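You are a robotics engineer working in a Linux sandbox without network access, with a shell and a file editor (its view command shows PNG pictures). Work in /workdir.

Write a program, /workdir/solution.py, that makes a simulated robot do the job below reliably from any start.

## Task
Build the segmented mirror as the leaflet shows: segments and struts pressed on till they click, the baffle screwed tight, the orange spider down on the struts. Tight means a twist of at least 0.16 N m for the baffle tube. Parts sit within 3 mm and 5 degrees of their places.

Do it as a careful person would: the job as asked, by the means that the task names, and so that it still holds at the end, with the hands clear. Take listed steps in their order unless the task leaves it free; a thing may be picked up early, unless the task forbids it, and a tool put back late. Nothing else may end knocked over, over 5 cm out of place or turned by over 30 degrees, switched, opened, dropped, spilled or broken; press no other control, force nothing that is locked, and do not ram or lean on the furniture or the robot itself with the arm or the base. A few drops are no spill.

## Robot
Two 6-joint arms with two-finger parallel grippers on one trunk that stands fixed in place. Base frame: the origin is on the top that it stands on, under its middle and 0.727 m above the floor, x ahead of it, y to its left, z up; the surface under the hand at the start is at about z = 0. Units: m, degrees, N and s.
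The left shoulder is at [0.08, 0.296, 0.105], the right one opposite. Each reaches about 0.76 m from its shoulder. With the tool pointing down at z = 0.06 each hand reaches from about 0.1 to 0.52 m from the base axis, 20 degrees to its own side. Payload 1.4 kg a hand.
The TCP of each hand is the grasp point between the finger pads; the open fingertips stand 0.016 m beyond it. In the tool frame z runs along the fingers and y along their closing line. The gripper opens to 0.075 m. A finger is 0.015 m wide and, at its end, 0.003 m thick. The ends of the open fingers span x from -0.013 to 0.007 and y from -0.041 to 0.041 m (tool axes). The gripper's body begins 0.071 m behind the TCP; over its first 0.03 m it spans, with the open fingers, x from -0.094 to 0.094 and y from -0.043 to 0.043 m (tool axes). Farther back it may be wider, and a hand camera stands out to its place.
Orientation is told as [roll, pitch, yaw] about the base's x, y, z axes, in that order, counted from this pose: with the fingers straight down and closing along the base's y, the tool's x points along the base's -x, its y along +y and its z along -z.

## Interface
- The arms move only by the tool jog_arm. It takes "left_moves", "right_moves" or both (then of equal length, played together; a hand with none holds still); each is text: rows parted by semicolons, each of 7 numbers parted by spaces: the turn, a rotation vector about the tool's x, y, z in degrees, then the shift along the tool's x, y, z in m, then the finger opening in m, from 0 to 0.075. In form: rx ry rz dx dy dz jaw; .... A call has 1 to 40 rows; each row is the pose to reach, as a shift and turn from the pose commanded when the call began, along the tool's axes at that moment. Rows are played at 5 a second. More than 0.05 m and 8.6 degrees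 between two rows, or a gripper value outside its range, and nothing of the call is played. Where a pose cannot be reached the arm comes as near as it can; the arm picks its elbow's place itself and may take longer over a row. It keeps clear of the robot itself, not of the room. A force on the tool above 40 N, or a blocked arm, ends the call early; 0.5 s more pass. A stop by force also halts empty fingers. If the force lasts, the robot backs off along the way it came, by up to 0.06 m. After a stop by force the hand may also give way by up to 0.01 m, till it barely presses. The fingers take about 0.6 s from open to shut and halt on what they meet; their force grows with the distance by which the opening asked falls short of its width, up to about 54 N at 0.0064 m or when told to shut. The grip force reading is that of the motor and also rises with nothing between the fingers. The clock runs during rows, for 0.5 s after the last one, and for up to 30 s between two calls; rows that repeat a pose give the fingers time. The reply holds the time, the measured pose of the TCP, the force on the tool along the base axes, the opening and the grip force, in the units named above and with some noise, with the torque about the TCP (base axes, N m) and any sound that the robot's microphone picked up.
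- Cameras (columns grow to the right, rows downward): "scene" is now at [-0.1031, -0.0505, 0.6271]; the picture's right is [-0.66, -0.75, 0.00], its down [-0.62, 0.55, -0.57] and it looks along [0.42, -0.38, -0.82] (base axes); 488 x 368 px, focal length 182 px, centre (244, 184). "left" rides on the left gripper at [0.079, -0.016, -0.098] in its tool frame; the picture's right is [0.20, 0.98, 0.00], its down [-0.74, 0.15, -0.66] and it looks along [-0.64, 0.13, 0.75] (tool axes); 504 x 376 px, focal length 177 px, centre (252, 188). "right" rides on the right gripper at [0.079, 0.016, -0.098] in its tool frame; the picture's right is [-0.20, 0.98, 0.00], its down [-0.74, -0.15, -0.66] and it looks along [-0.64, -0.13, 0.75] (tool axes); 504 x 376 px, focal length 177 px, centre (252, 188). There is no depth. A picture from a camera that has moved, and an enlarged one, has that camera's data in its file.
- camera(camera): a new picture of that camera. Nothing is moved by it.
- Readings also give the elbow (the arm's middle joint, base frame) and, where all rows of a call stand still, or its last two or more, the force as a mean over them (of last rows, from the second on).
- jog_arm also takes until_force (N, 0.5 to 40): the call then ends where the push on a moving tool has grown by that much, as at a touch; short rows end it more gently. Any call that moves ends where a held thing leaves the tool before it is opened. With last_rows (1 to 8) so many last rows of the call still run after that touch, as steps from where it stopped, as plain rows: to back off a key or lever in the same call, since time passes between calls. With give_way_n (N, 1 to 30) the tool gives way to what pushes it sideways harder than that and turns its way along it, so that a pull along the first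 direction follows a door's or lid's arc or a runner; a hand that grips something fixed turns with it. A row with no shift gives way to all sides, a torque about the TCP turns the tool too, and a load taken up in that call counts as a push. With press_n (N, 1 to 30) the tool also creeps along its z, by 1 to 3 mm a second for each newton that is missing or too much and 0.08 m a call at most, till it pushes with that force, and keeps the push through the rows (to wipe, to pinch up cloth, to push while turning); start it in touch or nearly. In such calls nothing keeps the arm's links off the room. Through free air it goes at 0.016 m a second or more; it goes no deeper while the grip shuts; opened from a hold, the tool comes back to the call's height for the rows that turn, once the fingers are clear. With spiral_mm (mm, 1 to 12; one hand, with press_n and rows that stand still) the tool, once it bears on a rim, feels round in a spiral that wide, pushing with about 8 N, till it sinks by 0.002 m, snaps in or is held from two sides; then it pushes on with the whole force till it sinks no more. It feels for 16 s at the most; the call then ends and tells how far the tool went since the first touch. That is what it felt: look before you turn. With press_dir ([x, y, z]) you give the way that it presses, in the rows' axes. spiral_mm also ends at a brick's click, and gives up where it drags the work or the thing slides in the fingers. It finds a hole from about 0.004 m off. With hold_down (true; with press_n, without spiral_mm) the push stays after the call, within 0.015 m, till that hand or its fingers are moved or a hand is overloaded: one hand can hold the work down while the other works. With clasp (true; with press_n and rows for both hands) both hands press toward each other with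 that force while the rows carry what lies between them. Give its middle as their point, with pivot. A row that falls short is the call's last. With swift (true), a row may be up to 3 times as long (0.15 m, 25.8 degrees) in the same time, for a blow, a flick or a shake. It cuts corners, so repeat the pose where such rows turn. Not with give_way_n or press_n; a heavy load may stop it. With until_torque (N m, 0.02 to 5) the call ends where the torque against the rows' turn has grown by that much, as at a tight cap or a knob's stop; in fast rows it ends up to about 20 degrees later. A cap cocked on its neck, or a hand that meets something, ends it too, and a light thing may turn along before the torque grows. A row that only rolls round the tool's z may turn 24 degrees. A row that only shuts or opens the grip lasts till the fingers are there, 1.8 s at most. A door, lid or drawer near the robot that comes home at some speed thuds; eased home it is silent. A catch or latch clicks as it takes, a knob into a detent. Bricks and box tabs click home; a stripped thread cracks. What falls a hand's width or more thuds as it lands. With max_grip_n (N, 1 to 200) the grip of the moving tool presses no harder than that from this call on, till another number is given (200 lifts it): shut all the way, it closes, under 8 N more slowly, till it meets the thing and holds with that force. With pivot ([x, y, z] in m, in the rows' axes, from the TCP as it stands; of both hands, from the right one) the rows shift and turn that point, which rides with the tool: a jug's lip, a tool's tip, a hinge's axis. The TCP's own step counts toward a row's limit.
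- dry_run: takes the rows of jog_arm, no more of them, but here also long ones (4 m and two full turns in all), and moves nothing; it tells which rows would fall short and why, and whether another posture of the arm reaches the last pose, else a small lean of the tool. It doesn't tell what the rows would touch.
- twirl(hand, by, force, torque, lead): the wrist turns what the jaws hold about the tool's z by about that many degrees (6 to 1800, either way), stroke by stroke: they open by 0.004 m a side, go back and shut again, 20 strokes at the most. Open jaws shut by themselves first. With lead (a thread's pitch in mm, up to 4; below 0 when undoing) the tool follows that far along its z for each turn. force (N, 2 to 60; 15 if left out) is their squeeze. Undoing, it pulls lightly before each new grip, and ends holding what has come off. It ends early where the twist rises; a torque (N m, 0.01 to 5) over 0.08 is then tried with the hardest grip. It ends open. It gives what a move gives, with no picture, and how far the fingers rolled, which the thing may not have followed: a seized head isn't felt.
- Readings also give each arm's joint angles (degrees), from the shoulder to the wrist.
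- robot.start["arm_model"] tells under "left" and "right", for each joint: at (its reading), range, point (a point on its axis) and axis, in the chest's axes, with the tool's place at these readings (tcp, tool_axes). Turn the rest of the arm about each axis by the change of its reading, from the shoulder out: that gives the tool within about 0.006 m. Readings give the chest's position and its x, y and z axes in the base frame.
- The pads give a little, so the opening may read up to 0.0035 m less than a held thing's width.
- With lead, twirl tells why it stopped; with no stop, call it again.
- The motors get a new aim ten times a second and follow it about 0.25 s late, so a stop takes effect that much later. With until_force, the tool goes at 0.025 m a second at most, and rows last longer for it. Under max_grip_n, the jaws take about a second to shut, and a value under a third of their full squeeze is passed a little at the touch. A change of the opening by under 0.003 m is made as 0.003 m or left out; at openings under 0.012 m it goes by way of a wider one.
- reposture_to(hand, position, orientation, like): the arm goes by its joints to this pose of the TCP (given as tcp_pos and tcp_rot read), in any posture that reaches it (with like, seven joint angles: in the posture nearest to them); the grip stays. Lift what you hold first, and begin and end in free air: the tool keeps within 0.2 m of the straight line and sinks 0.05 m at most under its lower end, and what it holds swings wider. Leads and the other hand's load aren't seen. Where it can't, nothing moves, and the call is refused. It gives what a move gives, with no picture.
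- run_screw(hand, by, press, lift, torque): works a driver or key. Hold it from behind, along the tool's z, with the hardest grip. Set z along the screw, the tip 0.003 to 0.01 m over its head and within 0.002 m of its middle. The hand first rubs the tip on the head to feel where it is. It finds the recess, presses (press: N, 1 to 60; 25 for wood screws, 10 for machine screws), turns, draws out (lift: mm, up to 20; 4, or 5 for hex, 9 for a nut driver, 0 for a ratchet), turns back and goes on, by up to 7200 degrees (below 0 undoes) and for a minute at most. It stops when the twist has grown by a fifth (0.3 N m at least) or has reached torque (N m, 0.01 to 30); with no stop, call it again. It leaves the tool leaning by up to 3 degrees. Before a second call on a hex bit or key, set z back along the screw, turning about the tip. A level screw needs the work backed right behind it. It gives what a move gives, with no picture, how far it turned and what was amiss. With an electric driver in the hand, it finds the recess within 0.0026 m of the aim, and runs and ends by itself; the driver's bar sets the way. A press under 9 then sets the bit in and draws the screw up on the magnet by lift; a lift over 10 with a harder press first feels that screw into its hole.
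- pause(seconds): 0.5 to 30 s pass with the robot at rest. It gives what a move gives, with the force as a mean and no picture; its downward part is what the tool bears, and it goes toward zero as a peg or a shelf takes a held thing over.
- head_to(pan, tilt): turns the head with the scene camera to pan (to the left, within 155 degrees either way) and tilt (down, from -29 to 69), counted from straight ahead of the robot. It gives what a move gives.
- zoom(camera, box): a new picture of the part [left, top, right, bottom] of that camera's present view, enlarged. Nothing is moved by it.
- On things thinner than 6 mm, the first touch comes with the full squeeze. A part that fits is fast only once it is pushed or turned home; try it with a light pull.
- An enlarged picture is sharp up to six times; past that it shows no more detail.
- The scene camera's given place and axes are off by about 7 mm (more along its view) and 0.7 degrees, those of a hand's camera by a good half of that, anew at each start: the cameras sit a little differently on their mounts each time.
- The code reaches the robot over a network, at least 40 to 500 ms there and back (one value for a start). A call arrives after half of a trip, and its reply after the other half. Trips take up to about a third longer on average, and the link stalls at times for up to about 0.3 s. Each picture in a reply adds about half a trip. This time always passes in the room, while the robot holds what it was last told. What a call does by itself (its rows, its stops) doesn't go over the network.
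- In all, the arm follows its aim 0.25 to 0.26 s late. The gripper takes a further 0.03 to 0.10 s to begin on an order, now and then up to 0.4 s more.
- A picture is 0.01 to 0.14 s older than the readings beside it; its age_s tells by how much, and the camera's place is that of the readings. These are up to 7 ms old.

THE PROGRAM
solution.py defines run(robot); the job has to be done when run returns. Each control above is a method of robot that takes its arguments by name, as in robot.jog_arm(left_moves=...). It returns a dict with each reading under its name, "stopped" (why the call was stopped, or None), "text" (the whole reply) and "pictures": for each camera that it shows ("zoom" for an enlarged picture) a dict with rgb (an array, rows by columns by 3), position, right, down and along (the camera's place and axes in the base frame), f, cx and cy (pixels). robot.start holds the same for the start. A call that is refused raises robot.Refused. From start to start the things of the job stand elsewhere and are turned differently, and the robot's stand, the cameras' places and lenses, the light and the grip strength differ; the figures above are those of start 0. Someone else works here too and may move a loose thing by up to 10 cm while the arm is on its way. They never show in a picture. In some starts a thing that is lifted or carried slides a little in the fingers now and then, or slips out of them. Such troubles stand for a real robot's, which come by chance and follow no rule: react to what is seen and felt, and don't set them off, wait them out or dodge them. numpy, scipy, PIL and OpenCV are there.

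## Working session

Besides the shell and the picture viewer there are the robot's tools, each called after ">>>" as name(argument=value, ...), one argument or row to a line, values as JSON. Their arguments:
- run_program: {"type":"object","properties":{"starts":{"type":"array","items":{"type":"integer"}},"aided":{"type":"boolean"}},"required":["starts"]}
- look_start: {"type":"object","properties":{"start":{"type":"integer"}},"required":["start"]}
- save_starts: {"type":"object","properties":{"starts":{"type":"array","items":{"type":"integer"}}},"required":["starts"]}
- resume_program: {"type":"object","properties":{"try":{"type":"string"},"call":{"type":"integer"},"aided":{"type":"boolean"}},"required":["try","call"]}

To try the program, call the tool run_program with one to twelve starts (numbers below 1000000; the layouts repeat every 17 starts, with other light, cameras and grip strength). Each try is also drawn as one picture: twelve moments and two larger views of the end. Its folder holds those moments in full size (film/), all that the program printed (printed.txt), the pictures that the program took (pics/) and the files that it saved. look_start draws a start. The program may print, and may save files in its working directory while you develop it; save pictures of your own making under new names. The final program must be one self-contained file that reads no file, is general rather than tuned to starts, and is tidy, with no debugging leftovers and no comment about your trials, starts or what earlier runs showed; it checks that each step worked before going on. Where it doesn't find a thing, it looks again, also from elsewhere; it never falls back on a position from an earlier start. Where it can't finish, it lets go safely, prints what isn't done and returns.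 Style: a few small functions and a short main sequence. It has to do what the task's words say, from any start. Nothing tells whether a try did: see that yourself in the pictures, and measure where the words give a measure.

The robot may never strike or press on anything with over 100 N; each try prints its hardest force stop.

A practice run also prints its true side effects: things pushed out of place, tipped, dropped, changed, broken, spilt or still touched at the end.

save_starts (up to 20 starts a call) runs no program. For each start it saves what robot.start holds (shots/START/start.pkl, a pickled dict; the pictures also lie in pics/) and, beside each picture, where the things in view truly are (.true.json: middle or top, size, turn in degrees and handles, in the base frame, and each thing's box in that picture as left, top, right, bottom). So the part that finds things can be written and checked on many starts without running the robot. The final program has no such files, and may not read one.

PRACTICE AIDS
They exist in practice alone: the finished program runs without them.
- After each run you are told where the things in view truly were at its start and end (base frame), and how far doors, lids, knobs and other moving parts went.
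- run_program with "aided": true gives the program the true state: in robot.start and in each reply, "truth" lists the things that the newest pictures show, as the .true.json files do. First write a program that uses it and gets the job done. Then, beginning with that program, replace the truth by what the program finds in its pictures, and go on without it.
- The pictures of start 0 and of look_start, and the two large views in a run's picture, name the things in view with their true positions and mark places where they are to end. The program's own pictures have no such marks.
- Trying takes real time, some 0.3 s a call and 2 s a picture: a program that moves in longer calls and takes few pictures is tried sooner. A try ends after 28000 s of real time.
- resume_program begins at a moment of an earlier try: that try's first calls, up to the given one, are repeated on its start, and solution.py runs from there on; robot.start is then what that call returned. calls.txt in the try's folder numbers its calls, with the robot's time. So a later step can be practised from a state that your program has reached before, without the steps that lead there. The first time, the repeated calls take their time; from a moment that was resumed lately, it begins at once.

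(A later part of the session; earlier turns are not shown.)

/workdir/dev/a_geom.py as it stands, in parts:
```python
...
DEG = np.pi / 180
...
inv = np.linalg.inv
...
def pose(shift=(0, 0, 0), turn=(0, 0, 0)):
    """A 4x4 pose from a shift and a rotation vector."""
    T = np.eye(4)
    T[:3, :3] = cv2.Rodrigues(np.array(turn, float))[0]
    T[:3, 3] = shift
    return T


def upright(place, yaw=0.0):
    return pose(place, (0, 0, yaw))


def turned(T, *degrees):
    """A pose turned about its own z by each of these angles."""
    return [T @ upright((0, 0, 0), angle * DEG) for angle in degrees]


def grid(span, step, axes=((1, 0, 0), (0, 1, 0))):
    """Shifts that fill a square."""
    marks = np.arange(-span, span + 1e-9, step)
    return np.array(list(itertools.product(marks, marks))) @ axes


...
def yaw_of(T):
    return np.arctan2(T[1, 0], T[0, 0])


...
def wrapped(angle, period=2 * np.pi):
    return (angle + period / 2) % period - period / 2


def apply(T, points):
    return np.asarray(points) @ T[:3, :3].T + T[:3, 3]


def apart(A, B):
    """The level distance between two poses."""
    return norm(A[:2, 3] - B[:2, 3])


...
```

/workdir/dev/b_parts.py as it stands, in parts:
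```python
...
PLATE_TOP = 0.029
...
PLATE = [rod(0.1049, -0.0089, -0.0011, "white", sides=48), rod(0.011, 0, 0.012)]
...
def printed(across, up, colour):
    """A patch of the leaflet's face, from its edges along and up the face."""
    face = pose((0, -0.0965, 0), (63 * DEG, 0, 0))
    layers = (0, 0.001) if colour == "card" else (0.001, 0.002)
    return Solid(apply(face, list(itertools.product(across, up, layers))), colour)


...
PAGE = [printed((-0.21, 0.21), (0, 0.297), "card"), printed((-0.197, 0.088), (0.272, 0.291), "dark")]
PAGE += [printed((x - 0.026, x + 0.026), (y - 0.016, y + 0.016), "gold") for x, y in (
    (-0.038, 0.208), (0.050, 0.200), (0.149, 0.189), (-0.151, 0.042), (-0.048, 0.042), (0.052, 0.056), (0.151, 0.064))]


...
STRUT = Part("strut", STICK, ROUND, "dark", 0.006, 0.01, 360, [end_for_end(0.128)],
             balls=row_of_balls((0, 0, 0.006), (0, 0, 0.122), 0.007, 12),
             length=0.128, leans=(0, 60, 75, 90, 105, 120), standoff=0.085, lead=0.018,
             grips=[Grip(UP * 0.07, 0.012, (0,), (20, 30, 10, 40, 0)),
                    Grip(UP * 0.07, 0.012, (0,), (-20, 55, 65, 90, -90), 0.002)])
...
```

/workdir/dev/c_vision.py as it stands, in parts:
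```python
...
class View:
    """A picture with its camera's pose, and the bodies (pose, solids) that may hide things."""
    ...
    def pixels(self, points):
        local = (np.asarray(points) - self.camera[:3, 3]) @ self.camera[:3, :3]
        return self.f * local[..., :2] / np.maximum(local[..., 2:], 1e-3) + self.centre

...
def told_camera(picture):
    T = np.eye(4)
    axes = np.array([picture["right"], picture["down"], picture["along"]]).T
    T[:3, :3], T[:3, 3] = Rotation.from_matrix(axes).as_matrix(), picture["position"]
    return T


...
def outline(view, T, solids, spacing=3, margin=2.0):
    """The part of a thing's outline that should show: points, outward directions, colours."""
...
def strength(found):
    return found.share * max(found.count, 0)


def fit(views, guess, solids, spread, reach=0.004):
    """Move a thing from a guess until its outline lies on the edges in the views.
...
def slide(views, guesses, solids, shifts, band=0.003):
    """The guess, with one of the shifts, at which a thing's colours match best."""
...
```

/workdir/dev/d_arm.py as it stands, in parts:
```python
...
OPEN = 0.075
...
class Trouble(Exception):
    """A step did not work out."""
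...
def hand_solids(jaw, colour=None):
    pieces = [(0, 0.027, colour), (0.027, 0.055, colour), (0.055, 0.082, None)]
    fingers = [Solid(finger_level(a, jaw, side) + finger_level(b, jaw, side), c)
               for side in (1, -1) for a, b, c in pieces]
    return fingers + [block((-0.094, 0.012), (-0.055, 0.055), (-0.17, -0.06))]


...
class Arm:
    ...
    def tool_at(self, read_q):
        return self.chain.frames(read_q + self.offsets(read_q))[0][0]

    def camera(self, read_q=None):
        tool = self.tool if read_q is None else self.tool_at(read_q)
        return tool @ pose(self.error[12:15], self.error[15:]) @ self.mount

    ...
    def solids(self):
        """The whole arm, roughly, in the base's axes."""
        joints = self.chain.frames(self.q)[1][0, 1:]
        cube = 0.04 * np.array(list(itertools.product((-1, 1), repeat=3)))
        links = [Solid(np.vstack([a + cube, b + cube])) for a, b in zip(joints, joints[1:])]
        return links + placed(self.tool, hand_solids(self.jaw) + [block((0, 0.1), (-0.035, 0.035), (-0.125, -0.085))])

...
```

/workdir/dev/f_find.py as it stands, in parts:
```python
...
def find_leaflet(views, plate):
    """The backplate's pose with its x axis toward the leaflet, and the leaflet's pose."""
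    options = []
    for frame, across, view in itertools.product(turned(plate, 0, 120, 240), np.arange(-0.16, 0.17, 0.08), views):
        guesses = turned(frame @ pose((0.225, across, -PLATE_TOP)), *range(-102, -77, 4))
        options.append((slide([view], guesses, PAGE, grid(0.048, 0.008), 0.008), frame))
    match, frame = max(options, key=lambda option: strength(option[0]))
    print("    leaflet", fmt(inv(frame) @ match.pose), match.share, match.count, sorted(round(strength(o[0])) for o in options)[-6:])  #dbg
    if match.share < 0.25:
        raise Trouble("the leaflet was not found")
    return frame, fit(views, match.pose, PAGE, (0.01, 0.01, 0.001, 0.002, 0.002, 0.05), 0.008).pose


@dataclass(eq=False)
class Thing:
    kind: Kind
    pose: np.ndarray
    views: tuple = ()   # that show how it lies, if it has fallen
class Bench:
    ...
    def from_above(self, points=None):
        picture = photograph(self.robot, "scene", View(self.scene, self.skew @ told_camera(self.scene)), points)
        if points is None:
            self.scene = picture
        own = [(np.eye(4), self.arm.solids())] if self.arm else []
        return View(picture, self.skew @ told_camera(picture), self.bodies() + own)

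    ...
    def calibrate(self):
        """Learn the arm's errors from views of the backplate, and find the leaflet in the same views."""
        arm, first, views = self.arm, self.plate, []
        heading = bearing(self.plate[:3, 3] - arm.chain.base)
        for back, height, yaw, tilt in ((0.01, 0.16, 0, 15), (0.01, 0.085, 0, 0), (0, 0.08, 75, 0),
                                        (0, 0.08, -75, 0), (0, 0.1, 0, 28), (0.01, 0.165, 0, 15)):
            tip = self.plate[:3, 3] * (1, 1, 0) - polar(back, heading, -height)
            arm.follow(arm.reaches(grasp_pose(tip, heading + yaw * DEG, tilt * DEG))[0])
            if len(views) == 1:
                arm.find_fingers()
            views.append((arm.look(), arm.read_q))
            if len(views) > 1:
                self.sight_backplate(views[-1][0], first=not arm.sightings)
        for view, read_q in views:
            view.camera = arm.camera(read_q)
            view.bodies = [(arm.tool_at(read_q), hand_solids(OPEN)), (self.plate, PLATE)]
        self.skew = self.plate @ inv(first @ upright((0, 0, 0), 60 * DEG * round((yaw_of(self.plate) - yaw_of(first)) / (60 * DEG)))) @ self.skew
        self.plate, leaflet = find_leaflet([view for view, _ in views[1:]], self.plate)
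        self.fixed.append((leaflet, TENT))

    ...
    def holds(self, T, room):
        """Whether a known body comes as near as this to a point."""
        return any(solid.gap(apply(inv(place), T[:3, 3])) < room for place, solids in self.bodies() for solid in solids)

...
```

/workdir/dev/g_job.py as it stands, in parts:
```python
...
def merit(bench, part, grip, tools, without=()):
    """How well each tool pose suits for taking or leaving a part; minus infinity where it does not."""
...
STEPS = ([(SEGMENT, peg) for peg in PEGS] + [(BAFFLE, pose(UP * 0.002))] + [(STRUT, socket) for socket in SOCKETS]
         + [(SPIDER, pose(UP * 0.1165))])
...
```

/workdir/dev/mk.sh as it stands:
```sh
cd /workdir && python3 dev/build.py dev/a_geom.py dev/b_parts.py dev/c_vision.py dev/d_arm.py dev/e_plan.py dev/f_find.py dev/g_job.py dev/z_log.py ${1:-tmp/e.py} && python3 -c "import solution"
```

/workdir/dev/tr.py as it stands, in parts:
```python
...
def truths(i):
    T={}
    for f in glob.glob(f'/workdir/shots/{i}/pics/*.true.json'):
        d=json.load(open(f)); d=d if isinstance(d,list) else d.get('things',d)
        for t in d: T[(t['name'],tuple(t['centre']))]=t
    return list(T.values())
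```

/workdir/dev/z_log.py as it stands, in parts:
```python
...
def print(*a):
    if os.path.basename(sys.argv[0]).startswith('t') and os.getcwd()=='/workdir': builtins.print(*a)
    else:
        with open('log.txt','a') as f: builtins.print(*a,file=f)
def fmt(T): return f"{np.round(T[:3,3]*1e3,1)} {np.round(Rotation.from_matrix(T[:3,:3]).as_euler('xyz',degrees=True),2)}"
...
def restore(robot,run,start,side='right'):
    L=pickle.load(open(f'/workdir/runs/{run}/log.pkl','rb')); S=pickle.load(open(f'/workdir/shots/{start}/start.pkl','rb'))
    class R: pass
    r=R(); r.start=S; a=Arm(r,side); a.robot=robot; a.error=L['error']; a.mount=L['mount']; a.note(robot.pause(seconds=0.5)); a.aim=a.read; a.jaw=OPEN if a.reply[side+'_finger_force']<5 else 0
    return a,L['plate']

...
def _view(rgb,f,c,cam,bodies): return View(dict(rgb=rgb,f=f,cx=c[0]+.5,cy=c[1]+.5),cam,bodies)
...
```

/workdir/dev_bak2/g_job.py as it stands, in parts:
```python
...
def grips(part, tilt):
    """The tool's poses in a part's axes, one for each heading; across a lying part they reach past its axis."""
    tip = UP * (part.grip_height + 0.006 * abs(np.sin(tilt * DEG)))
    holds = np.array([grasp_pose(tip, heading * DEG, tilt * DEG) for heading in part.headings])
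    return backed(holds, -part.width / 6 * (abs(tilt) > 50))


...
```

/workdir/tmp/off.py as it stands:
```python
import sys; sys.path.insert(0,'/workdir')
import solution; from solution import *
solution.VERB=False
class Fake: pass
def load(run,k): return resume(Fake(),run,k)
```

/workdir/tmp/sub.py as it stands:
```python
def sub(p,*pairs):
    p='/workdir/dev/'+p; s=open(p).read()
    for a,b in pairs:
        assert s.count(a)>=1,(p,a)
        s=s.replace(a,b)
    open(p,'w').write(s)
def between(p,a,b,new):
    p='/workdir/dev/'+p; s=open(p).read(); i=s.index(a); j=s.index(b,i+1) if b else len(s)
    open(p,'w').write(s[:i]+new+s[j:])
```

View /workdir/tmp/a.png

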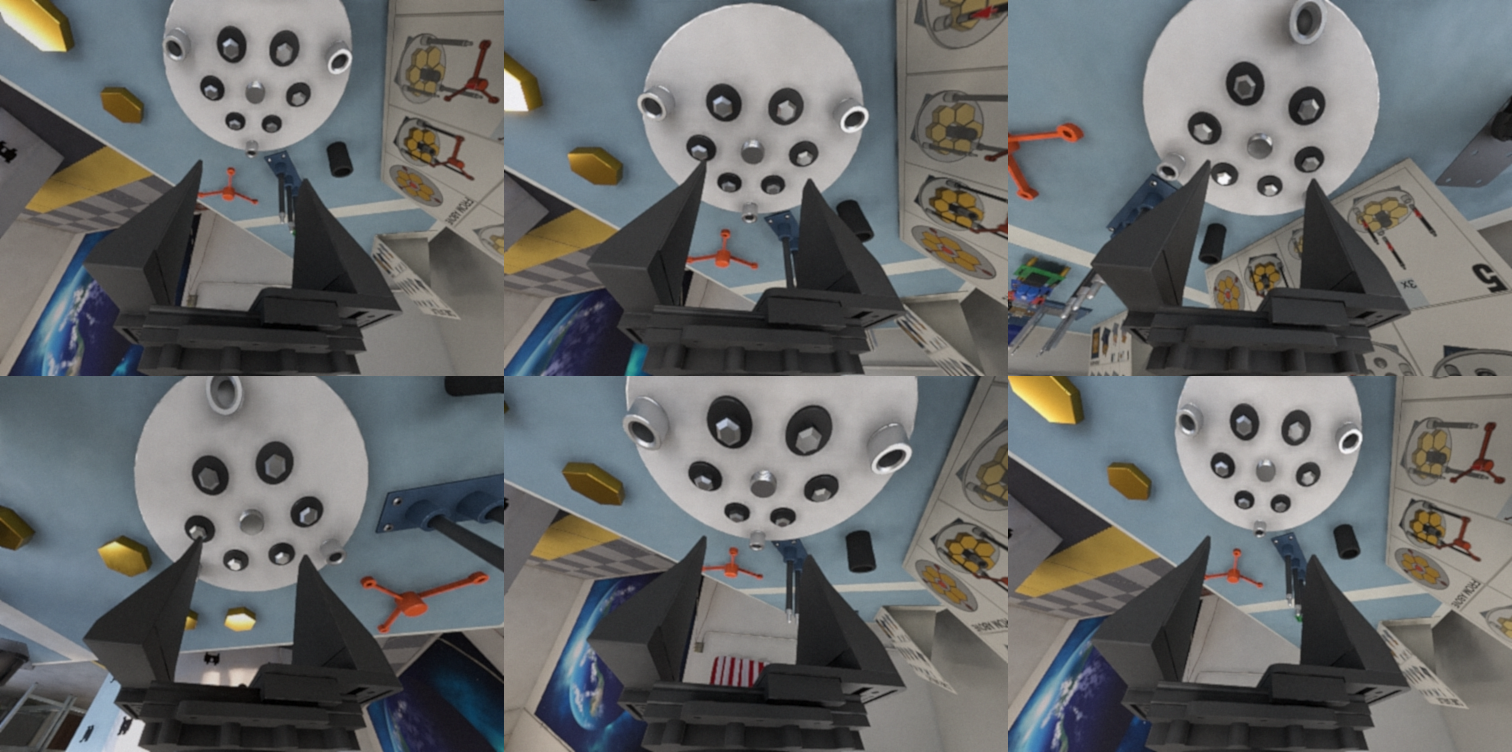

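```bash
cd /workdir && cat > tmp/leaf.py <<'E'
from off import *
import json, glob, time
RUNS={0:'023',9:'023',10:'023',11:'023',12:'026',13:'023',14:'026',4:'026',5:'026',6:'026',7:'026',8:'024',1:'025',2:'025',3:'025',15:'025',16:'025'}
def truths(i):
    T={}
    for f in glob.glob(f'/workdir/shots/{i}/pics/*.true.json'):
        d=json.load(open(f)); d=d if isinstance(d,list) else d.get('things',d)
        for t in d: T[(t['name'],tuple(t['centre']))]=t
    return list(T.values())
def case(i):
    run=f'{RUNS[i]}_start{i}'; b=load(run,0); L=pickle.load(open(f'/workdir/runs/{run}/log.pkl','rb')); arm=b.arm; views=[]
    for k in (0,2,3,4,5,6):
        v=L['views'][k]; views.append(solution._view(v['rgb'],v['f'],v['centre'],arm.camera(v['read_q']),[(arm.tool_at(v['read_q']),hand_solids(OPEN)),(b.plate,PLATE)]))
    scenes=[]
    for f in sorted(glob.glob(f'/workdir/runs/{run}/pics/*_scene.json'))[:3]:
        p=json.load(open(f)); p['rgb']=cv2.imread(f.replace('.json','.png'))[...,::-1].copy(); scenes.append(View(p,b.skew@told_camera(p),[]))
    tr=[t for t in truths(i) if t['name']=='leaflet']
    return b,views,scenes,tr
E
cat > tmp/t4.py <<'E'
from leaf import *
sys.path.insert(0,'/workdir/dev')
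ims=[]
for i in range(17):
    b,views,scenes,tr=case(i)
    t=time.process_time(); options=[]
    for frame, across in itertools.product(turned(b.plate, 0, 120, 240), np.arange(-0.16, 0.17, 0.08)):
        guesses = turned(frame @ pose((0.225, across, -PLATE_TOP)), *range(-102, -77, 4))
        options.append((slide(views[1:], guesses, PAGE, grid(0.048, 0.008), 0.008), frame))
    options.sort(key=lambda o:-strength(o[0]))
    print(i,'old',fmt(inv(b.plate)@b.fixed[-1][0]),tr and fmt(inv(b.plate)@b.skew@upright(np.array(tr[0]['centre'])*(1,1,0),tr[0]['yaw']*DEG)),round(time.process_time()-t,1))
    for m,f in options[:4]: print('     ',fmt(inv(b.plate)@m.pose),round(m.share,2),round(strength(m)))
E
python3 tmp/t4.py
```

```text
0 old [233.9 -87.3 -28. ] [ -0.2   -0.24 -96.27] [230.  -87.4 -23.4] [  0.     0.   -96.09] 3.1
      [230.6 -85.7 -29. ] [  0.   0. -98.] 0.45 164
      [242.2  16.8 -29. ] [  0.   0. -98.] 0.29 66
      [ 219.  -188.2  -29. ] [  0.   0. -98.] 0.24 41
      [247.2  45.8 -29. ] [  0.   0. -98.] 0.23 37
1 old [235.4 -55.8 -29.6] [ -0.07   0.16 -98.19] [226.9 -59.3 -17. ] [  0.    0.  -98.5] 3.1
      [235.9 -56.6 -29. ] [  0.   0. -98.] 0.39 120
      [236.5 -57.5 -29. ] [  0.   0. -98.] 0.41 113
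      [247.4  45.9 -29. ] [   0.    0. -102.] 0.3 71
      [ 225. -160.  -29.] [  0.   0. -98.] 0.25 30
2 old [249.4 -51.9 -28.3] [ -0.35  -0.23 -89.94] [] 3.3
      [253.4 -51.9 -29. ] [  0.   0. -90.] 0.38 111
      [247.4 -45.4 -29. ] [  0.   0. -94.] 0.37 108
      [247.5  45.9 -29. ] [  0.   0. -94.] 0.29 60
      [ 247.6 -160.1  -29. ] [  0.   0. -94.] 0.27 51
3 old [245.9 -65.5 -28.4] [ -0.03  -0.38 -89.7 ] [240.4 -76.6 -46.5] [  0.     0.   -88.22] 3.0
      [248.9 -71.8 -29. ] [  0.   0. -90.] 0.38 83
      [ 249.1 -167.8  -29. ] [  0.   0. -90.] 0.23 37
      [249.3 -39.8 -29. ] [  0.   0. -90.] 0.21 32
      [217.2  47.9 -29. ] [  0.   0. -82.] 0.17 24
4 old [227.9  45.1 -29.2] [ -0.11  -0.18 -98.92] [228.3  42.7  -6.1] [  0.     0.   -94.85] 3.3
      [230.8  40.4 -29. ] [   0.    0. -102.] 0.39 110
      [230.5  39.6 -29. ] [  0.   0. -98.] 0.3 70
      [219.3 -63.1 -29. ] [  0.   0. -98.] 0.25 52
      [230.7 143.1 -29. ] [  0.   0. -94.] 0.26 31
5 old [229.8  18.9 -32.6] [  0.04  -0.07 -85.38] [ 237.2 -100.4  -29.2] [  0.     0.   -87.05] 3.2
      [ 247.5 -102.7  -29. ] [  0.   0. -90.] 0.43 73
      [230.4  17.8 -29. ] [  0.   0. -86.] 0.4 35
      [ 247.5 -194.   -29. ] [  0.   0. -90.] 0.26 34
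      [224.7 -67.9 -29. ] [  0.   0. -86.] 0.3 27
6 old [219.   -0.8 -29.1] [ -0.22  -0.08 -89.61] [223.9  -7.8 -18.3] [  0.     0.   -89.83] 3.2
      [219.3  -5.6 -29. ] [  0.   0. -90.] 0.4 127
      [ 219.1 -108.2  -29. ] [  0.   0. -94.] 0.28 57
      [219.5  97.  -29. ] [  0.   0. -94.] 0.27 56
      [213.3 103.5 -29. ] [  0.   0. -90.] 0.27 41
7 old [209.4 -49.6 -29.6] [ -0.21   0.13 -92.09] [] 3.2
      [208.2 -51.6 -29. ] [  0.   0. -94.] 0.38 113
      [207.7 -50.8 -29. ] [  0.   0. -94.] 0.37 110
      [213.5  46.1 -29. ] [  0.   0. -94.] 0.28 58
      [ 208.1 -154.2  -29. ] [  0.   0. -90.] 0.27 51
8 old [225.6 -30.1 -28.9] [ -0.23   0.04 -87.92] [220.4 -24.8 -27.4] [  0.     0.   -87.93] 3.1
      [230.4 -28.3 -29. ] [  0.   0. -86.] 0.42 138
      [231.1 -29.1 -29. ] [  0.   0. -86.] 0.34 81
      [219.3  74.4 -29. ] [  0.   0. -90.] 0.31 79
      [224.5 103.4 -29. ] [  0.   0. -90.] 0.2 30
9 old [233.3  47.3 -26.7] [ -0.01  -0.02 -79.01] [234.3  33.7 -40.4] [  0.     0.   -82.29] 2.9
      [225.2  45.3 -29. ] [  0.   0. -86.] 0.35 88
      [242.1 -51.8 -29. ] [  0.   0. -82.] 0.32 66
      [224.9  46.1 -29. ] [  0.   0. -86.] 0.29 59
      [208.  143.1 -29. ] [  0.   0. -82.] 0.27 38
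10 old [190.5 -90.2 -27.5] [ -0.12  -0.09 -94.39] [185.2 -89.4 -44.2] [  0.     0.   -94.39] 3.1
      [191.1 -91.5 -29. ] [  0.   0. -98.] 0.39 119
      [202.3  11.2 -29. ] [  0.   0. -98.] 0.24 48
      [ 185.6 -188.5  -29. ] [  0.   0. -94.] 0.23 31
      [202.6  45.9 -29. ] [  0.   0. -94.] 0.19 29
11 old [234.8 -84.  -29.3] [ -0.02  -0.19 -92.62] [219.9 -88.1 -30.5] [  0.     0.   -88.95] 3.0
      [230.6 -85.7 -29. ] [  0.   0. -90.] 0.39 65
      [ 230.5 -177.   -29. ] [  0.   0. -90.] 0.3 45
      [224.6  23.4 -29. ] [  0.   0. -90.] 0.41 42
      [224.5 -67.9 -29. ] [  0.   0. -90.] 0.29 27
12 old [197.3 -17.4 -29.5] [  0.01  -0.01 -92.06] [] 3.1
      [196.6 -16.8 -29. ] [  0.   0. -94.] 0.37 100
      [ 202.1 -125.1  -29. ] [  0.   0. -94.] 0.26 52
      [202.4  80.1 -29. ] [  0.   0. -94.] 0.26 46
      [ 202.6 -125.9  -29. ] [  0.   0. -94.] 0.25 40
13 old [229.9 136.9 -27.5] [ -0.    -0.17 -90.99] [231.1 127.7 -30. ] [  0.     0.   -90.88] 2.9
      [231.2 142.2 -29. ] [  0.   0. -90.] 0.45 75
      [219.9 222.3 -29. ] [  0.   0. -90.] 0.33 44
      [225.3  33.9 -29. ] [  0.   0. -94.] 0.33 30
      [242.2 -51.9 -29. ] [  0.   0. -90.] 0.34 26
14 old [227.8  -5.9 -28.6] [ -0.32  -0.32 -82.24] [211.2 -20.4 -26.9] [  0.     0.   -82.96] 3.1
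      [230.6  -5.7 -29. ] [  0.   0. -82.] 0.45 168
      [ 247.2 -114.2  -29. ] [  0.   0. -86.] 0.28 60
      [213.8  91.5 -29. ] [  0.   0. -86.] 0.28 58
      [ 242.7 -109.3  -29. ] [  0.   0. -82.] 0.27 42
15 old [234.   90.2 -29.7] [ -0.12  -0.24 -92.62] [236.9  86.1 -35.7] [  0.     0.   -92.21] 3.2
      [236.3  80.  -29. ] [  0.   0. -98.] 0.41 122
      [258.9  -0.1 -29. ] [  0.   0. -82.] 0.26 53
      [230.4  97.8 -29. ] [  0.   0. -86.] 0.36 51
      [225.2 -23.4 -29. ] [  0.   0. -94.] 0.18 24
16 old [240.9 -50.  -28.6] [ -0.24  -0.17 -88.17] [] 3.4
      [241.2 -51.2 -29. ] [  0.   0. -90.] 0.4 135
      [242.4 -52.  -29. ] [  0.   0. -90.] 0.41 132
      [235.8  45.9 -29. ] [  0.   0. -90.] 0.28 61
      [ 242.1 -154.6  -29. ] [  0.   0. -90.] 0.27 50
```

```bash
cd /workdir && cat > tmp/t5.py <<'E'
from leaf import *
def draw(v,T,S,sc=1.5):
    im=cv2.resize(v.rgb.astype('u1'),None,fx=sc,fy=sc,interpolation=cv2.INTER_CUBIC)
    for u in v.pixels(apply(T,outline(v,T,S)[0])):
        cv2.circle(im,tuple(np.round(((u+.5)*sc-.5)*16).astype(int)),14,(255,0,255),-1,cv2.LINE_AA,4)
    return im
ims=[]
for i in (9,14):
    b,views,scenes,tr=case(i)
    T=b.fixed[-1][0]
    ims+=[draw(v,T,PAGE) for v in (views[1],scenes[-1])]
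cv2.imwrite('tmp/a.png',np.vstack([np.hstack([ims[0][:550,:730],ims[1][:550,:730]]),np.hstack([ims[2][:550,:730],ims[3][:550,:730]])])[...,::-1])
E
python3 tmp/t5.py
```

```text
(no output)
```

View /workdir/tmp/a.png

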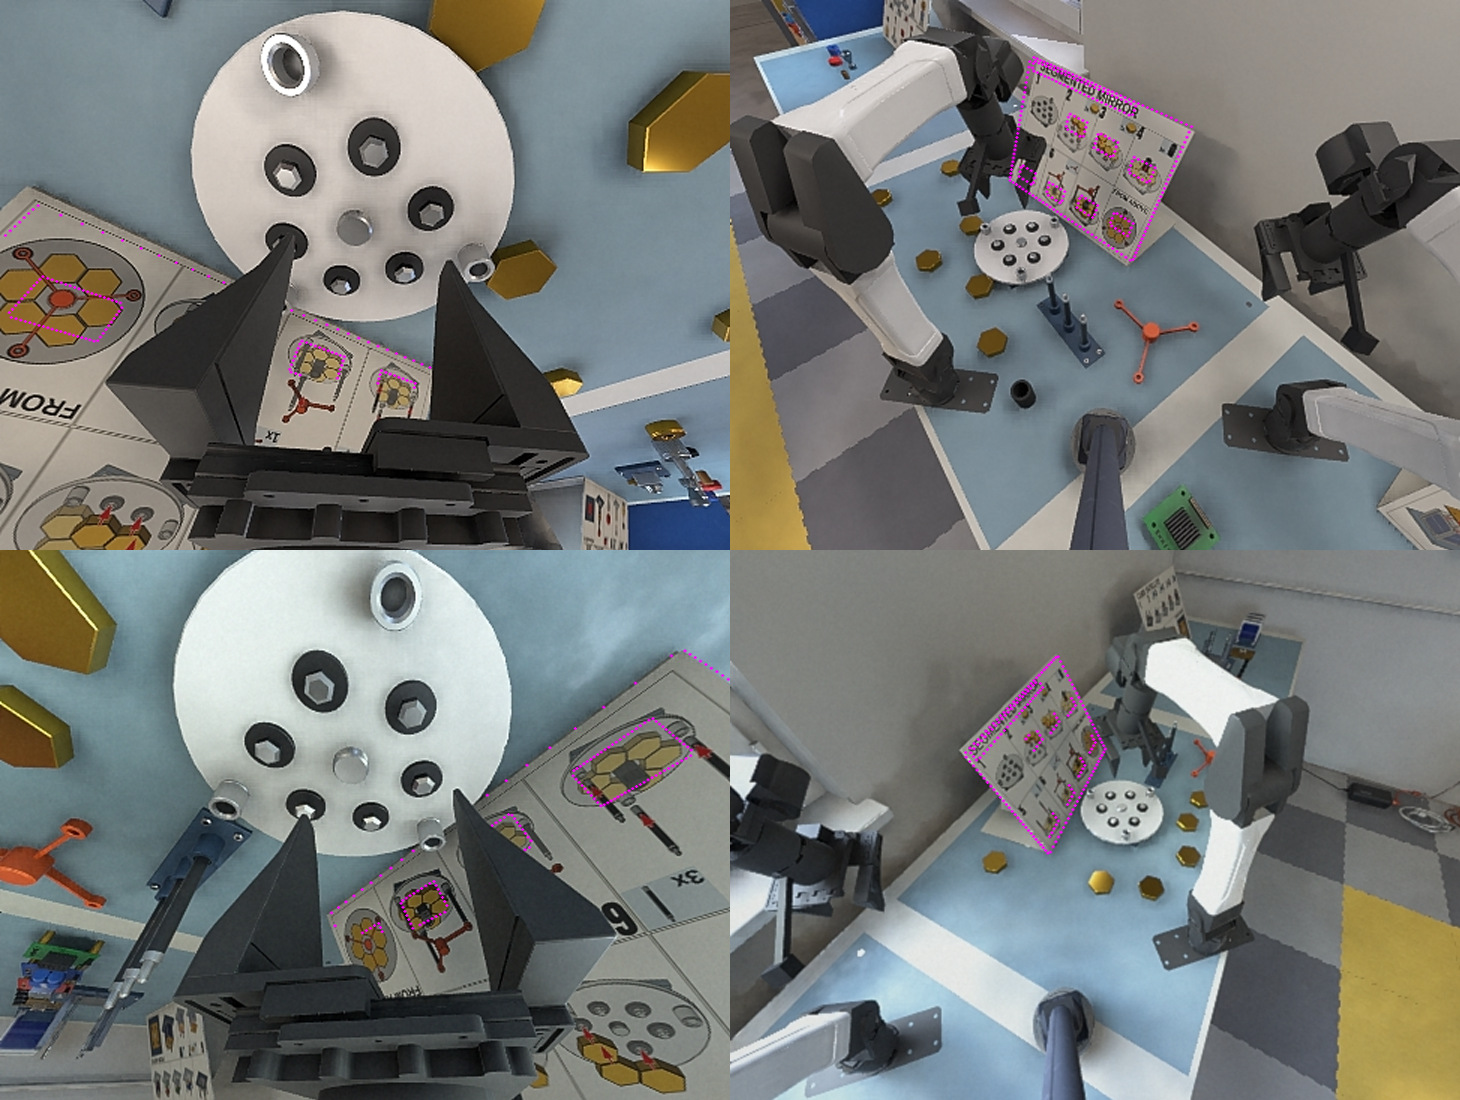

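```bash
cd /workdir && cat > tmp/t4.py <<'E'
from leaf import *
P2=PAGE[:-1]+[printed((0.151-.026,0.151+.026),(0.058-.026,0.058+.026),'gold')]
for i in range(17):
    b,views,scenes,tr=case(i)
    sv=scenes[-1]; sv.bodies=[(b.plate,PLATE),(np.eye(4),b.arm.solids())]+b.fixed[:-1]
    out=[]
    for V,P in ((views[1:],PAGE),(views[1:],P2),(views[1:]+[sv],P2)):
        options=[]
        for frame, across in itertools.product(turned(b.plate, 0, 120, 240), np.arange(-0.16, 0.17, 0.08)):
            guesses = turned(frame @ pose((0.225, across, -PLATE_TOP)), *range(-102, -77, 4))
            options.append(slide(V, guesses, P, grid(0.048, 0.008), 0.008))
        options.sort(key=lambda o:-strength(o))
        sec=[o for o in options if apart(o.pose,options[0].pose)>0.04][0]
        f=fit(V, options[0].pose, P, (0.01, 0.01, 0.001, 0.002, 0.002, 0.05), 0.008)
        L=inv(b.plate)@f.pose
        out.append(f"{np.round(L[:2,3]*1e3)} {yaw_of(L)/DEG:.0f} {options[0].share:.2f} x{strength(options[0])/strength(sec):.2f}")
    print(i,*out,sep=' | ')
E
python3 tmp/t4.py
```

```text
Traceback (most recent call last):
  File "/workdir/tmp/t4.py", line 17, in <module>
    print(i,*out,sep=' | ')
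    ~~~~~^^^^^^^^^^^^^^^^^^
TypeError: print() got an unexpected keyword argument 'sep'
```

```bash
cd /workdir && sed -i "s/print(i,\*out,sep=' | ')/print(i,' | '.join(out))/" tmp/t4.py && python3 tmp/t4.py
```

```text
0 [233. -87.] -96 0.45 x2.51 | [234. -87.] -96 0.45 x3.22 | [234. -87.] -96 0.41 x3.32
1 [235. -56.] -98 0.39 x1.68 | [236. -56.] -98 0.38 x2.23 | [239. -53.] -99 0.34 x2.56
2 [249. -52.] -90 0.38 x1.85 | [249. -52.] -90 0.41 x2.74 | [249. -52.] -90 0.38 x2.88
3 [243. -67.] -88 0.38 x2.21 | [243. -67.] -88 0.39 x2.63 | [244. -67.] -89 0.33 x2.96
4 [230.  43.] -101 0.39 x2.14 | [229.  41.] -95 0.39 x2.41 | [229.  41.] -95 0.37 x2.54
5 [ 247. -100.] -89 0.43 x2.05 | [ 247. -100.] -89 0.42 x2.21 | [244. -96.] -87 0.41 x2.39
6 [219.  -1.] -90 0.40 x2.23 | [218.  -1.] -90 0.43 x2.85 | [220.  -1.] -91 0.38 x2.99
7 [210. -50.] -93 0.38 x1.93 | [210. -52.] -91 0.38 x2.46 | [210. -52.] -91 0.34 x2.65
8 [226. -30.] -88 0.42 x1.75 | [226. -30.] -88 0.45 x2.42 | [226. -30.] -88 0.39 x2.70
9 [221.  44.] -86 0.35 x1.33 | [229.  45.] -81 0.37 x1.49 | [230.  45.] -82 0.38 x2.06
10 [194. -90.] -96 0.39 x2.50 | [193. -90.] -96 0.38 x2.98 | [195. -89.] -95 0.33 x2.93
11 [231. -81.] -89 0.39 x1.43 | [234. -84.] -89 0.43 x1.98 | [234. -84.] -89 0.42 x2.03
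12 [197. -17.] -92 0.37 x1.93 | [200. -19.] -91 0.41 x2.66 | [200. -19.] -91 0.37 x3.24
13 [230. 137.] -91 0.45 x1.69 | [229. 136.] -91 0.49 x2.96 | [229. 136.] -91 0.47 x2.79
14 [228.  -6.] -82 0.45 x2.81 | [228.  -6.] -82 0.49 x3.79 | [228.  -6.] -82 0.45 x3.86
15 [234.  84.] -97 0.41 x2.29 | [236.  89.] -94 0.41 x2.54 | [234.  90.] -93 0.38 x2.75
16 [241. -50.] -88 0.40 x2.21 | [241. -50.] -88 0.41 x2.90 | [241. -50.] -88 0.37 x3.01
```

```bash
cd /workdir/tmp && cat > p.py <<'E'
from sub import *
between('b_parts.py','PAGE += [printed((x - 0.026','\n\n\n@dataclass','''PAGE += [printed((x - 0.026, x + 0.026), (y - 0.016, y + 0.016), "gold") for x, y in (
    (-0.038, 0.208), (0.050, 0.200), (0.149, 0.189), (-0.151, 0.042), (-0.048, 0.042), (0.052, 0.056))]
PAGE += [printed((0.125, 0.177), (0.032, 0.084), "gold")]''')
sub('f_find.py',
('''    for frame, across, view in itertools.product(turned(plate, 0, 120, 240), np.arange(-0.16, 0.17, 0.08), views):''','''    for frame, across in itertools.product(turned(plate, 0, 120, 240), np.arange(-0.16, 0.17, 0.08)):'''),
('slide([view], guesses, PAGE,','slide(views, guesses, PAGE,'),
('if match.share < 0.25:\n        raise Trouble("the leaflet','if match.share < 0.15:\n        raise Trouble("the leaflet'),
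('''        self.skew = self.plate @ inv(first @ upright((0, 0, 0), 60 * DEG * round((yaw_of(self.plate) - yaw_of(first)) / (60 * DEG)))) @ self.skew
        self.plate, leaflet = find_leaflet([view for view, _ in views[1:]], self.plate)
''','''        first = upright(first[:3, 3], yaw_of(self.plate) - wrapped(yaw_of(self.plate) - yaw_of(first), 60 * DEG))
        self.skew = self.plate @ inv(first) @ self.skew
        self.plate, leaflet = find_leaflet([view for view, _ in views[1:]] + [self.from_above()], self.plate)
'''))
E
python3 p.py && cd .. && sh dev/mk.sh && cat > tmp/t6.py <<'E'
from leaf import *
for i in (4,7,14,6,12):
    for k in (7,8,9):
        b=load(f'026_start{i}',k); place=b.plate@STEPS[k][1]; g=STRUT.grips[0]
        print(i,k,'r',round(apart(place,pose(b.arm.chain.base)),3),'rack',[round(apart(t.pose,pose(b.arm.chain.base)),3) for t in b.loose if t.kind is STRUT])
        for tilt in (0,10,20,30,40):
            tools=holds(STRUT,g,tilt)
            there=merit(b,STRUT,g,place@tools).max()
            print('    ',tilt,round(there,2),[round(merit(b,STRUT,g,t.pose@tools,[t.pose]).max(),2) for t in b.loose if t.kind is STRUT])
E
python3 tmp/t6.py
```

```text
4 7 r 0.445 rack [np.float64(0.567), np.float64(0.523), np.float64(0.481)]
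     0 -inf [np.float64(-inf), np.float64(-inf), np.float64(-inf)]
     10 -inf [np.float64(-inf), np.float64(-inf), np.float64(-inf)]
     20 0.8 [np.float64(-inf), np.float64(-inf), np.float64(0.78)]
     30 0.8 [np.float64(-inf), np.float64(0.55), np.float64(0.8)]
     40 0.8 [np.float64(0.32), np.float64(0.68), np.float64(0.8)]
4 8 r 0.29 rack [np.float64(0.567), np.float64(0.523)]
     0 -inf [np.float64(-inf), np.float64(-inf)]
     10 -inf [np.float64(-inf), np.float64(-inf)]
     20 0.8 [np.float64(-inf), np.float64(-inf)]
     30 0.8 [np.float64(-inf), np.float64(0.8)]
     40 0.8 [np.float64(0.32), np.float64(0.8)]
4 9 r 0.394 rack [np.float64(0.568)]
     0 -inf [np.float64(-inf)]
     10 -inf [np.float64(-inf)]
     20 0.8 [np.float64(-inf)]
     30 0.8 [np.float64(-inf)]
     40 0.8 [np.float64(0.8)]
7 7 r 0.433 rack [np.float64(0.555), np.float64(0.511), np.float64(0.468)]
     0 -inf [np.float64(-inf), np.float64(-inf), np.float64(-inf)]
     10 -inf [np.float64(-inf), np.float64(-inf), np.float64(-inf)]
     20 0.8 [np.float64(-inf), np.float64(-inf), np.float64(0.78)]
     30 0.8 [np.float64(-inf), np.float64(0.67), np.float64(0.8)]
     40 0.8 [np.float64(0.32), np.float64(0.67), np.float64(0.8)]
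7 8 r 0.277 rack [np.float64(0.553), np.float64(0.509)]
     0 -inf [np.float64(-inf), np.float64(-inf)]
     10 0.8 [np.float64(-inf), np.float64(-inf)]
     20 0.8 [np.float64(-inf), np.float64(-inf)]
     30 0.8 [np.float64(-inf), np.float64(0.8)]
     40 0.8 [np.float64(0.32), np.float64(0.8)]
7 9 r 0.382 rack [np.float64(0.555)]
     0 -inf [np.float64(-inf)]
     10 -inf [np.float64(-inf)]
     20 0.8 [np.float64(-inf)]
     30 0.8 [np.float64(-inf)]
     40 0.8 [np.float64(0.8)]
14 7 r 0.452 rack [np.float64(0.574), np.float64(0.53), np.float64(0.488)]
     0 -inf [np.float64(-inf), np.float64(-inf), np.float64(-inf)]
     10 -inf [np.float64(-inf), np.float64(-inf), np.float64(-inf)]
     20 0.8 [np.float64(-inf), np.float64(-inf), np.float64(0.7)]
     30 0.8 [np.float64(-inf), np.float64(0.55), np.float64(0.8)]
     40 0.8 [np.float64(0.32), np.float64(0.68), np.float64(0.8)]
14 8 r 0.297 rack [np.float64(0.575), np.float64(0.532)]
     0 -inf [np.float64(-inf), np.float64(-inf)]
     10 -inf [np.float64(-inf), np.float64(-inf)]
     20 0.8 [np.float64(-inf), np.float64(-inf)]
     30 0.8 [np.float64(-inf), np.float64(0.8)]
     40 0.8 [np.float64(0.32), np.float64(0.8)]
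14 9 r 0.401 rack [np.float64(0.575)]
     0 -inf [np.float64(-inf)]
     10 -inf [np.float64(-inf)]
     20 0.8 [np.float64(-inf)]
     30 0.8 [np.float64(-inf)]
     40 0.8 [np.float64(0.8)]
6 7 r 0.401 rack [np.float64(0.501), np.float64(0.458), np.float64(0.417)]
     0 -inf [np.float64(-inf), np.float64(-inf), np.float64(-inf)]
     10 -inf [np.float64(-inf), np.float64(-inf), np.float64(-inf)]
     20 0.8 [np.float64(0.16), np.float64(0.74), np.float64(0.77)]
     30 0.8 [np.float64(0.67), np.float64(0.69), np.float64(0.8)]
     40 0.8 [np.float64(0.67), np.float64(0.69), np.float64(0.8)]
6 8 r 0.246 rack [np.float64(0.5), np.float64(0.457)]
     0 -inf [np.float64(-inf), np.float64(-inf)]
     10 0.8 [np.float64(-inf), np.float64(-inf)]
     20 0.8 [np.float64(0.66), np.float64(0.78)]
     30 0.8 [np.float64(0.67), np.float64(0.8)]
     40 0.8 [np.float64(0.67), np.float64(0.8)]
6 9 r 0.333 rack [np.float64(0.498)]
     0 -inf [np.float64(-inf)]
     10 0.8 [np.float64(-inf)]
     20 0.8 [np.float64(0.8)]
     30 0.8 [np.float64(0.8)]
     40 0.8 [np.float64(0.8)]
12 7 r 0.419 rack [np.float64(0.54), np.float64(0.496), np.float64(0.454)]
     0 -inf [np.float64(-inf), np.float64(-inf), np.float64(-inf)]
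     10 -inf [np.float64(-inf), np.float64(-inf), np.float64(-inf)]
     20 0.8 [np.float64(-inf), np.float64(0.66), np.float64(0.78)]
     30 0.8 [np.float64(0.57), np.float64(0.67), np.float64(0.8)]
     40 0.8 [np.float64(0.66), np.float64(0.67), np.float64(0.8)]
12 8 r 0.263 rack [np.float64(0.541), np.float64(0.497)]
     0 -inf [np.float64(-inf), np.float64(-inf)]
     10 0.8 [np.float64(-inf), np.float64(-inf)]
     20 0.8 [np.float64(-inf), np.float64(0.79)]
     30 0.8 [np.float64(0.57), np.float64(0.8)]
     40 0.8 [np.float64(0.66), np.float64(0.8)]
12 9 r 0.366 rack [np.float64(0.54)]
     0 -inf [np.float64(-inf)]
     10 0.8 [np.float64(-inf)]
     20 0.8 [np.float64(-inf)]
     30 0.8 [np.float64(0.8)]
     40 0.8 [np.float64(0.8)]
```

```bash
cd /workdir && for s in 4 14; do sed -n '/== checkpoint 9/,/== checkpoint 10/p' runs/026_start$s/log.txt | cut -c1-230; done
```

```text
== checkpoint 9 call 413 clock 626.0
  choose strut [ 600.5 -473.6    8. ] [  0.     0.   134.88] tilt 40 score 1.15
    locate [-1.1  2.4 -0.2] [ 0.    0.   -0.19] 0.83 176 0.82
    locate [ 0.7 -1.7  0.2] [0.  0.  0.3] 0.85 175 0.85
    held [ 0.8 -0.3 -1.4] [0.08 0.01 0.02] 0.83 96 | [ 0.4  0.2 -7.9] [-0.1   3.57  0.47] 0.74 92 | 
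    held [ 0.   0.1 -0.1] [-0.09 -0.    0.12] 0.87 73 | [ 0.1  0.6 -7.2] [-0.27  2.93  0.36] 0.80 73 | 
      plate [-0.3  0.4  0.2] [-0.1   0.19  0.05] 0.77 252
    held [-0.   0.  -0.1] [-0.03 -0.    0.08] 0.92 76 | [ 0.4  0.6 -7.2] [-0.1   2.33  0.25] 0.88 80 | 
      plate [-0.5 -0.3  0. ] [-0.21  0.13  0.02] 0.75 247
    held [0.1 0.  0. ] [-0.03  0.    0.09] 0.90 74 | [-1.5 -0.2  1.3] [-0.25  2.13  0.27] 0.93 67 | 
      plate [-1.2 -1.2  0.3] [-0.17  0.08 -0.19] 0.74 251
      lower [-1.7 -0.5 20.6] lag 1.1 [ 2.9 -0.8  1.1]
      lower [-0.4  0.2 19.2] lag 1.6 [2.4 0.2 1.7]
      lower [-0.6 -0.3 16.9] lag 1.3 [ 2.3 -0.4  5. ]
      lower [-0.9  0.1 16.2] lag 2.6 [0.5 1.4 5.8]
      lower [-1.4 -0.  15.4] lag 3.8 [-0.9 -0.2 10.1]
      lower [-0.8  0.4 14.9] lag 5.3 [-3.   0.  14.4]
   . 688.0 tool [ 440.6 -343.3  113.3] [ -1.51 -46.13   0.14] F [ 7.  -0.7 -0.1] w 0.0108 57.3 ['the right tool went since the first touch: [0.0006, 0.0008, -0.0021]', 'heard: snap', 'stopped in row 3 (right hand): it sank and bea
      spiral [-5.2 -4.6  0.9] [-2.5  5.5 -0.8] ['head pan, tilt: [-20.4, 52.9]', 'heard: snap', 'stopped in row 3 (right hand): it sank and bears again, or is held from two sides; the commanded pose is now the measured one']
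      lower [-0.1 -0.2  0.5] lag 1.6 [ 3.8 -1.7  3.7]
      lower [0.2 0.3 0.3] lag 3.3 [ 1.3 -2.1  7.1]
      lower [ 0.8  0.2 -0.1] lag 4.8 [-1.2 -0.3 11. ]
      lower [ 1.2  0.1 -0.2] lag 6.5 [-3.3 -0.6 11.9]
== checkpoint 10 call 458 clock 696.6
== checkpoint 9 call 523 clock 744.4
  choose strut [ 611.1 -465.5    8.3] [  0.     0.   135.65] tilt 40 score 1.15
    locate [-0.8  1.  -0.9] [0.   0.   0.06] 0.93 196 0.81
    locate [-0.2 -0.4  0.1] [ 0.    0.   -0.03] 0.93 191 0.79
    held [-0.  -0.2 -1.1] [-0.31  0.    0.32] 0.83 98 | [ 1.3  0.  -2.3] [-0.12 -1.64  0.13] 0.84 100 | 
    held [-0.4 -0.1  0.3] [ 0.09  0.   -0.04] 0.91 62 | [-2.6 -0.3  2.2] [-0.03  3.29  0.07] 0.90 53 | 
      plate [0.5 0.9 0.3] [-0.12  0.07  0.06] 0.83 222
    held [-0.1 -0.1  0.3] [-0.01  0.    0.04] 0.93 63 | [-2.7 -0.4  2.4] [-0.24  3.96  0.26] 0.98 52 | 
      plate [-0.2 -0.2  0.3] [-0.13  0.06 -0.14] 0.79 222
    held [ 0.   0.  -0.1] [ 0.06  0.   -0.02] 0.91 62 | [-2.6 -0.3  2.3] [-0.18  3.69  0.2 ] 0.98 51 | 
      plate [0.1 0.2 0.2] [-0.2   0.02 -0.11] 0.83 241
      lower [-1.2 -0.5 20.7] lag 0.2 [ 4.2 -1.   1.9]
      lower [-0.9 -1.  19.8] lag 1.2 [ 3.  -0.5  0.9]
      lower [ 0.2  0.1 18.5] lag 1.9 [ 0.3 -0.1  1.5]
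      lower [-0.3  0.2 16.3] lag 1.7 [ 0.8 -2.1  1.4]
      lower [-0.1  0.1 15.7] lag 3.1 [ 1.1 -1.8  7.3]
      lower [-0.2 -0.2 15.4] lag 4.7 [-1.   0.1 10.5]
      lower [-0.1  0.5 15. ] lag 6.2 [-2.3 -0.7 13.2]
   . 783.8 tool [ 450.2 -339.   114.7] [ -0.3  -41.46   1.22] F [-0.4  0.3  1.6] w 0.0107 60.3 ['the right tool went since the first touch: [0.0003, -0.0009, -0.0144]', 'stopped in row 3 (right hand): it sank and bears again, or i
      spiral [-1.6  0.6  1.5] [-0.76  0.87  0.29] ['chest axes: [[1.0, 0.0, 0.0], [0.0, 1.0, 0.0], [0.0, 0.0, 1.0]]', 'head pan, tilt: [-16.7, 51.6]', 'stopped in row 3 (right hand): it sank and bears again, or is held from two si
      lower [-0.2 -0.4  1.3] lag 1.8 [0.8 1.2 5.3]
      lower [-0.3  0.5  0.8] lag 3.2 [-1.4 -0.2  9.7]
      lower [-0.   0.9  0.4] lag 4.7 [-4.   0.9 13.4]
      lower [1.4 0.  0. ] lag 6.1 [-4.   0.6 15.5]
      press [-5.3  0.9 16.3] []
      press [-6.7  0.8 17.5] []
      press [-6.6  1.  17.9] []
      press [-6.3  0.3 17.7] []
      press [-6.5  0.7 18.3] []
      press [-7.4  0.5 19.4] []
   . 793.1 tool [ 454.8 -339.3  107.2] [ -0.12 -43.37   1.18] F [-9.3  1.8 21. ] w 0.0107 60.6 ['heard: snap']
      press [-9.3  1.8 21. ] ['snap']
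== checkpoint 10 call 567 clock 798.0
```

```bash
cd /workdir && for d in runs/02[3-6]_start*; do echo "$d: $(sed -n '/== checkpoint 7/,/== checkpoint 10/p' $d/log.txt | grep -E 'choose|spiral' | sed -E 's/.*tilt ([-0-9]+).*/\1/; s/.*spiral.*/SPIRAL/' | tr '\n' ' ')"; done
```

```text
runs/023_start0: 20 20 30 
runs/023_start10: 20 20 30 
runs/023_start11: 20 20 30 
runs/023_start12: 20 20 30 
runs/023_start13: 20 20 20 
runs/023_start9: 20 20 20 
runs/024_start14: 
runs/024_start4: 
runs/024_start5: 
runs/024_start6: 20 20 20 
runs/024_start7: 20 30 40 
runs/024_start8: 20 20 20 
runs/025_start1: 20 20 20 
runs/025_start15: 20 20 30 
runs/025_start16: 20 30 30 
runs/025_start2: 20 20 30 
runs/025_start3: 20 30 20 
runs/026_start12: 20 20 30 
runs/026_start14: 20 30 40 SPIRAL 
runs/026_start4: 20 30 40 SPIRAL 
runs/026_start5: 
runs/026_start6: 20 20 20 
runs/026_start7: 20 30 40 SPIRAL 
```

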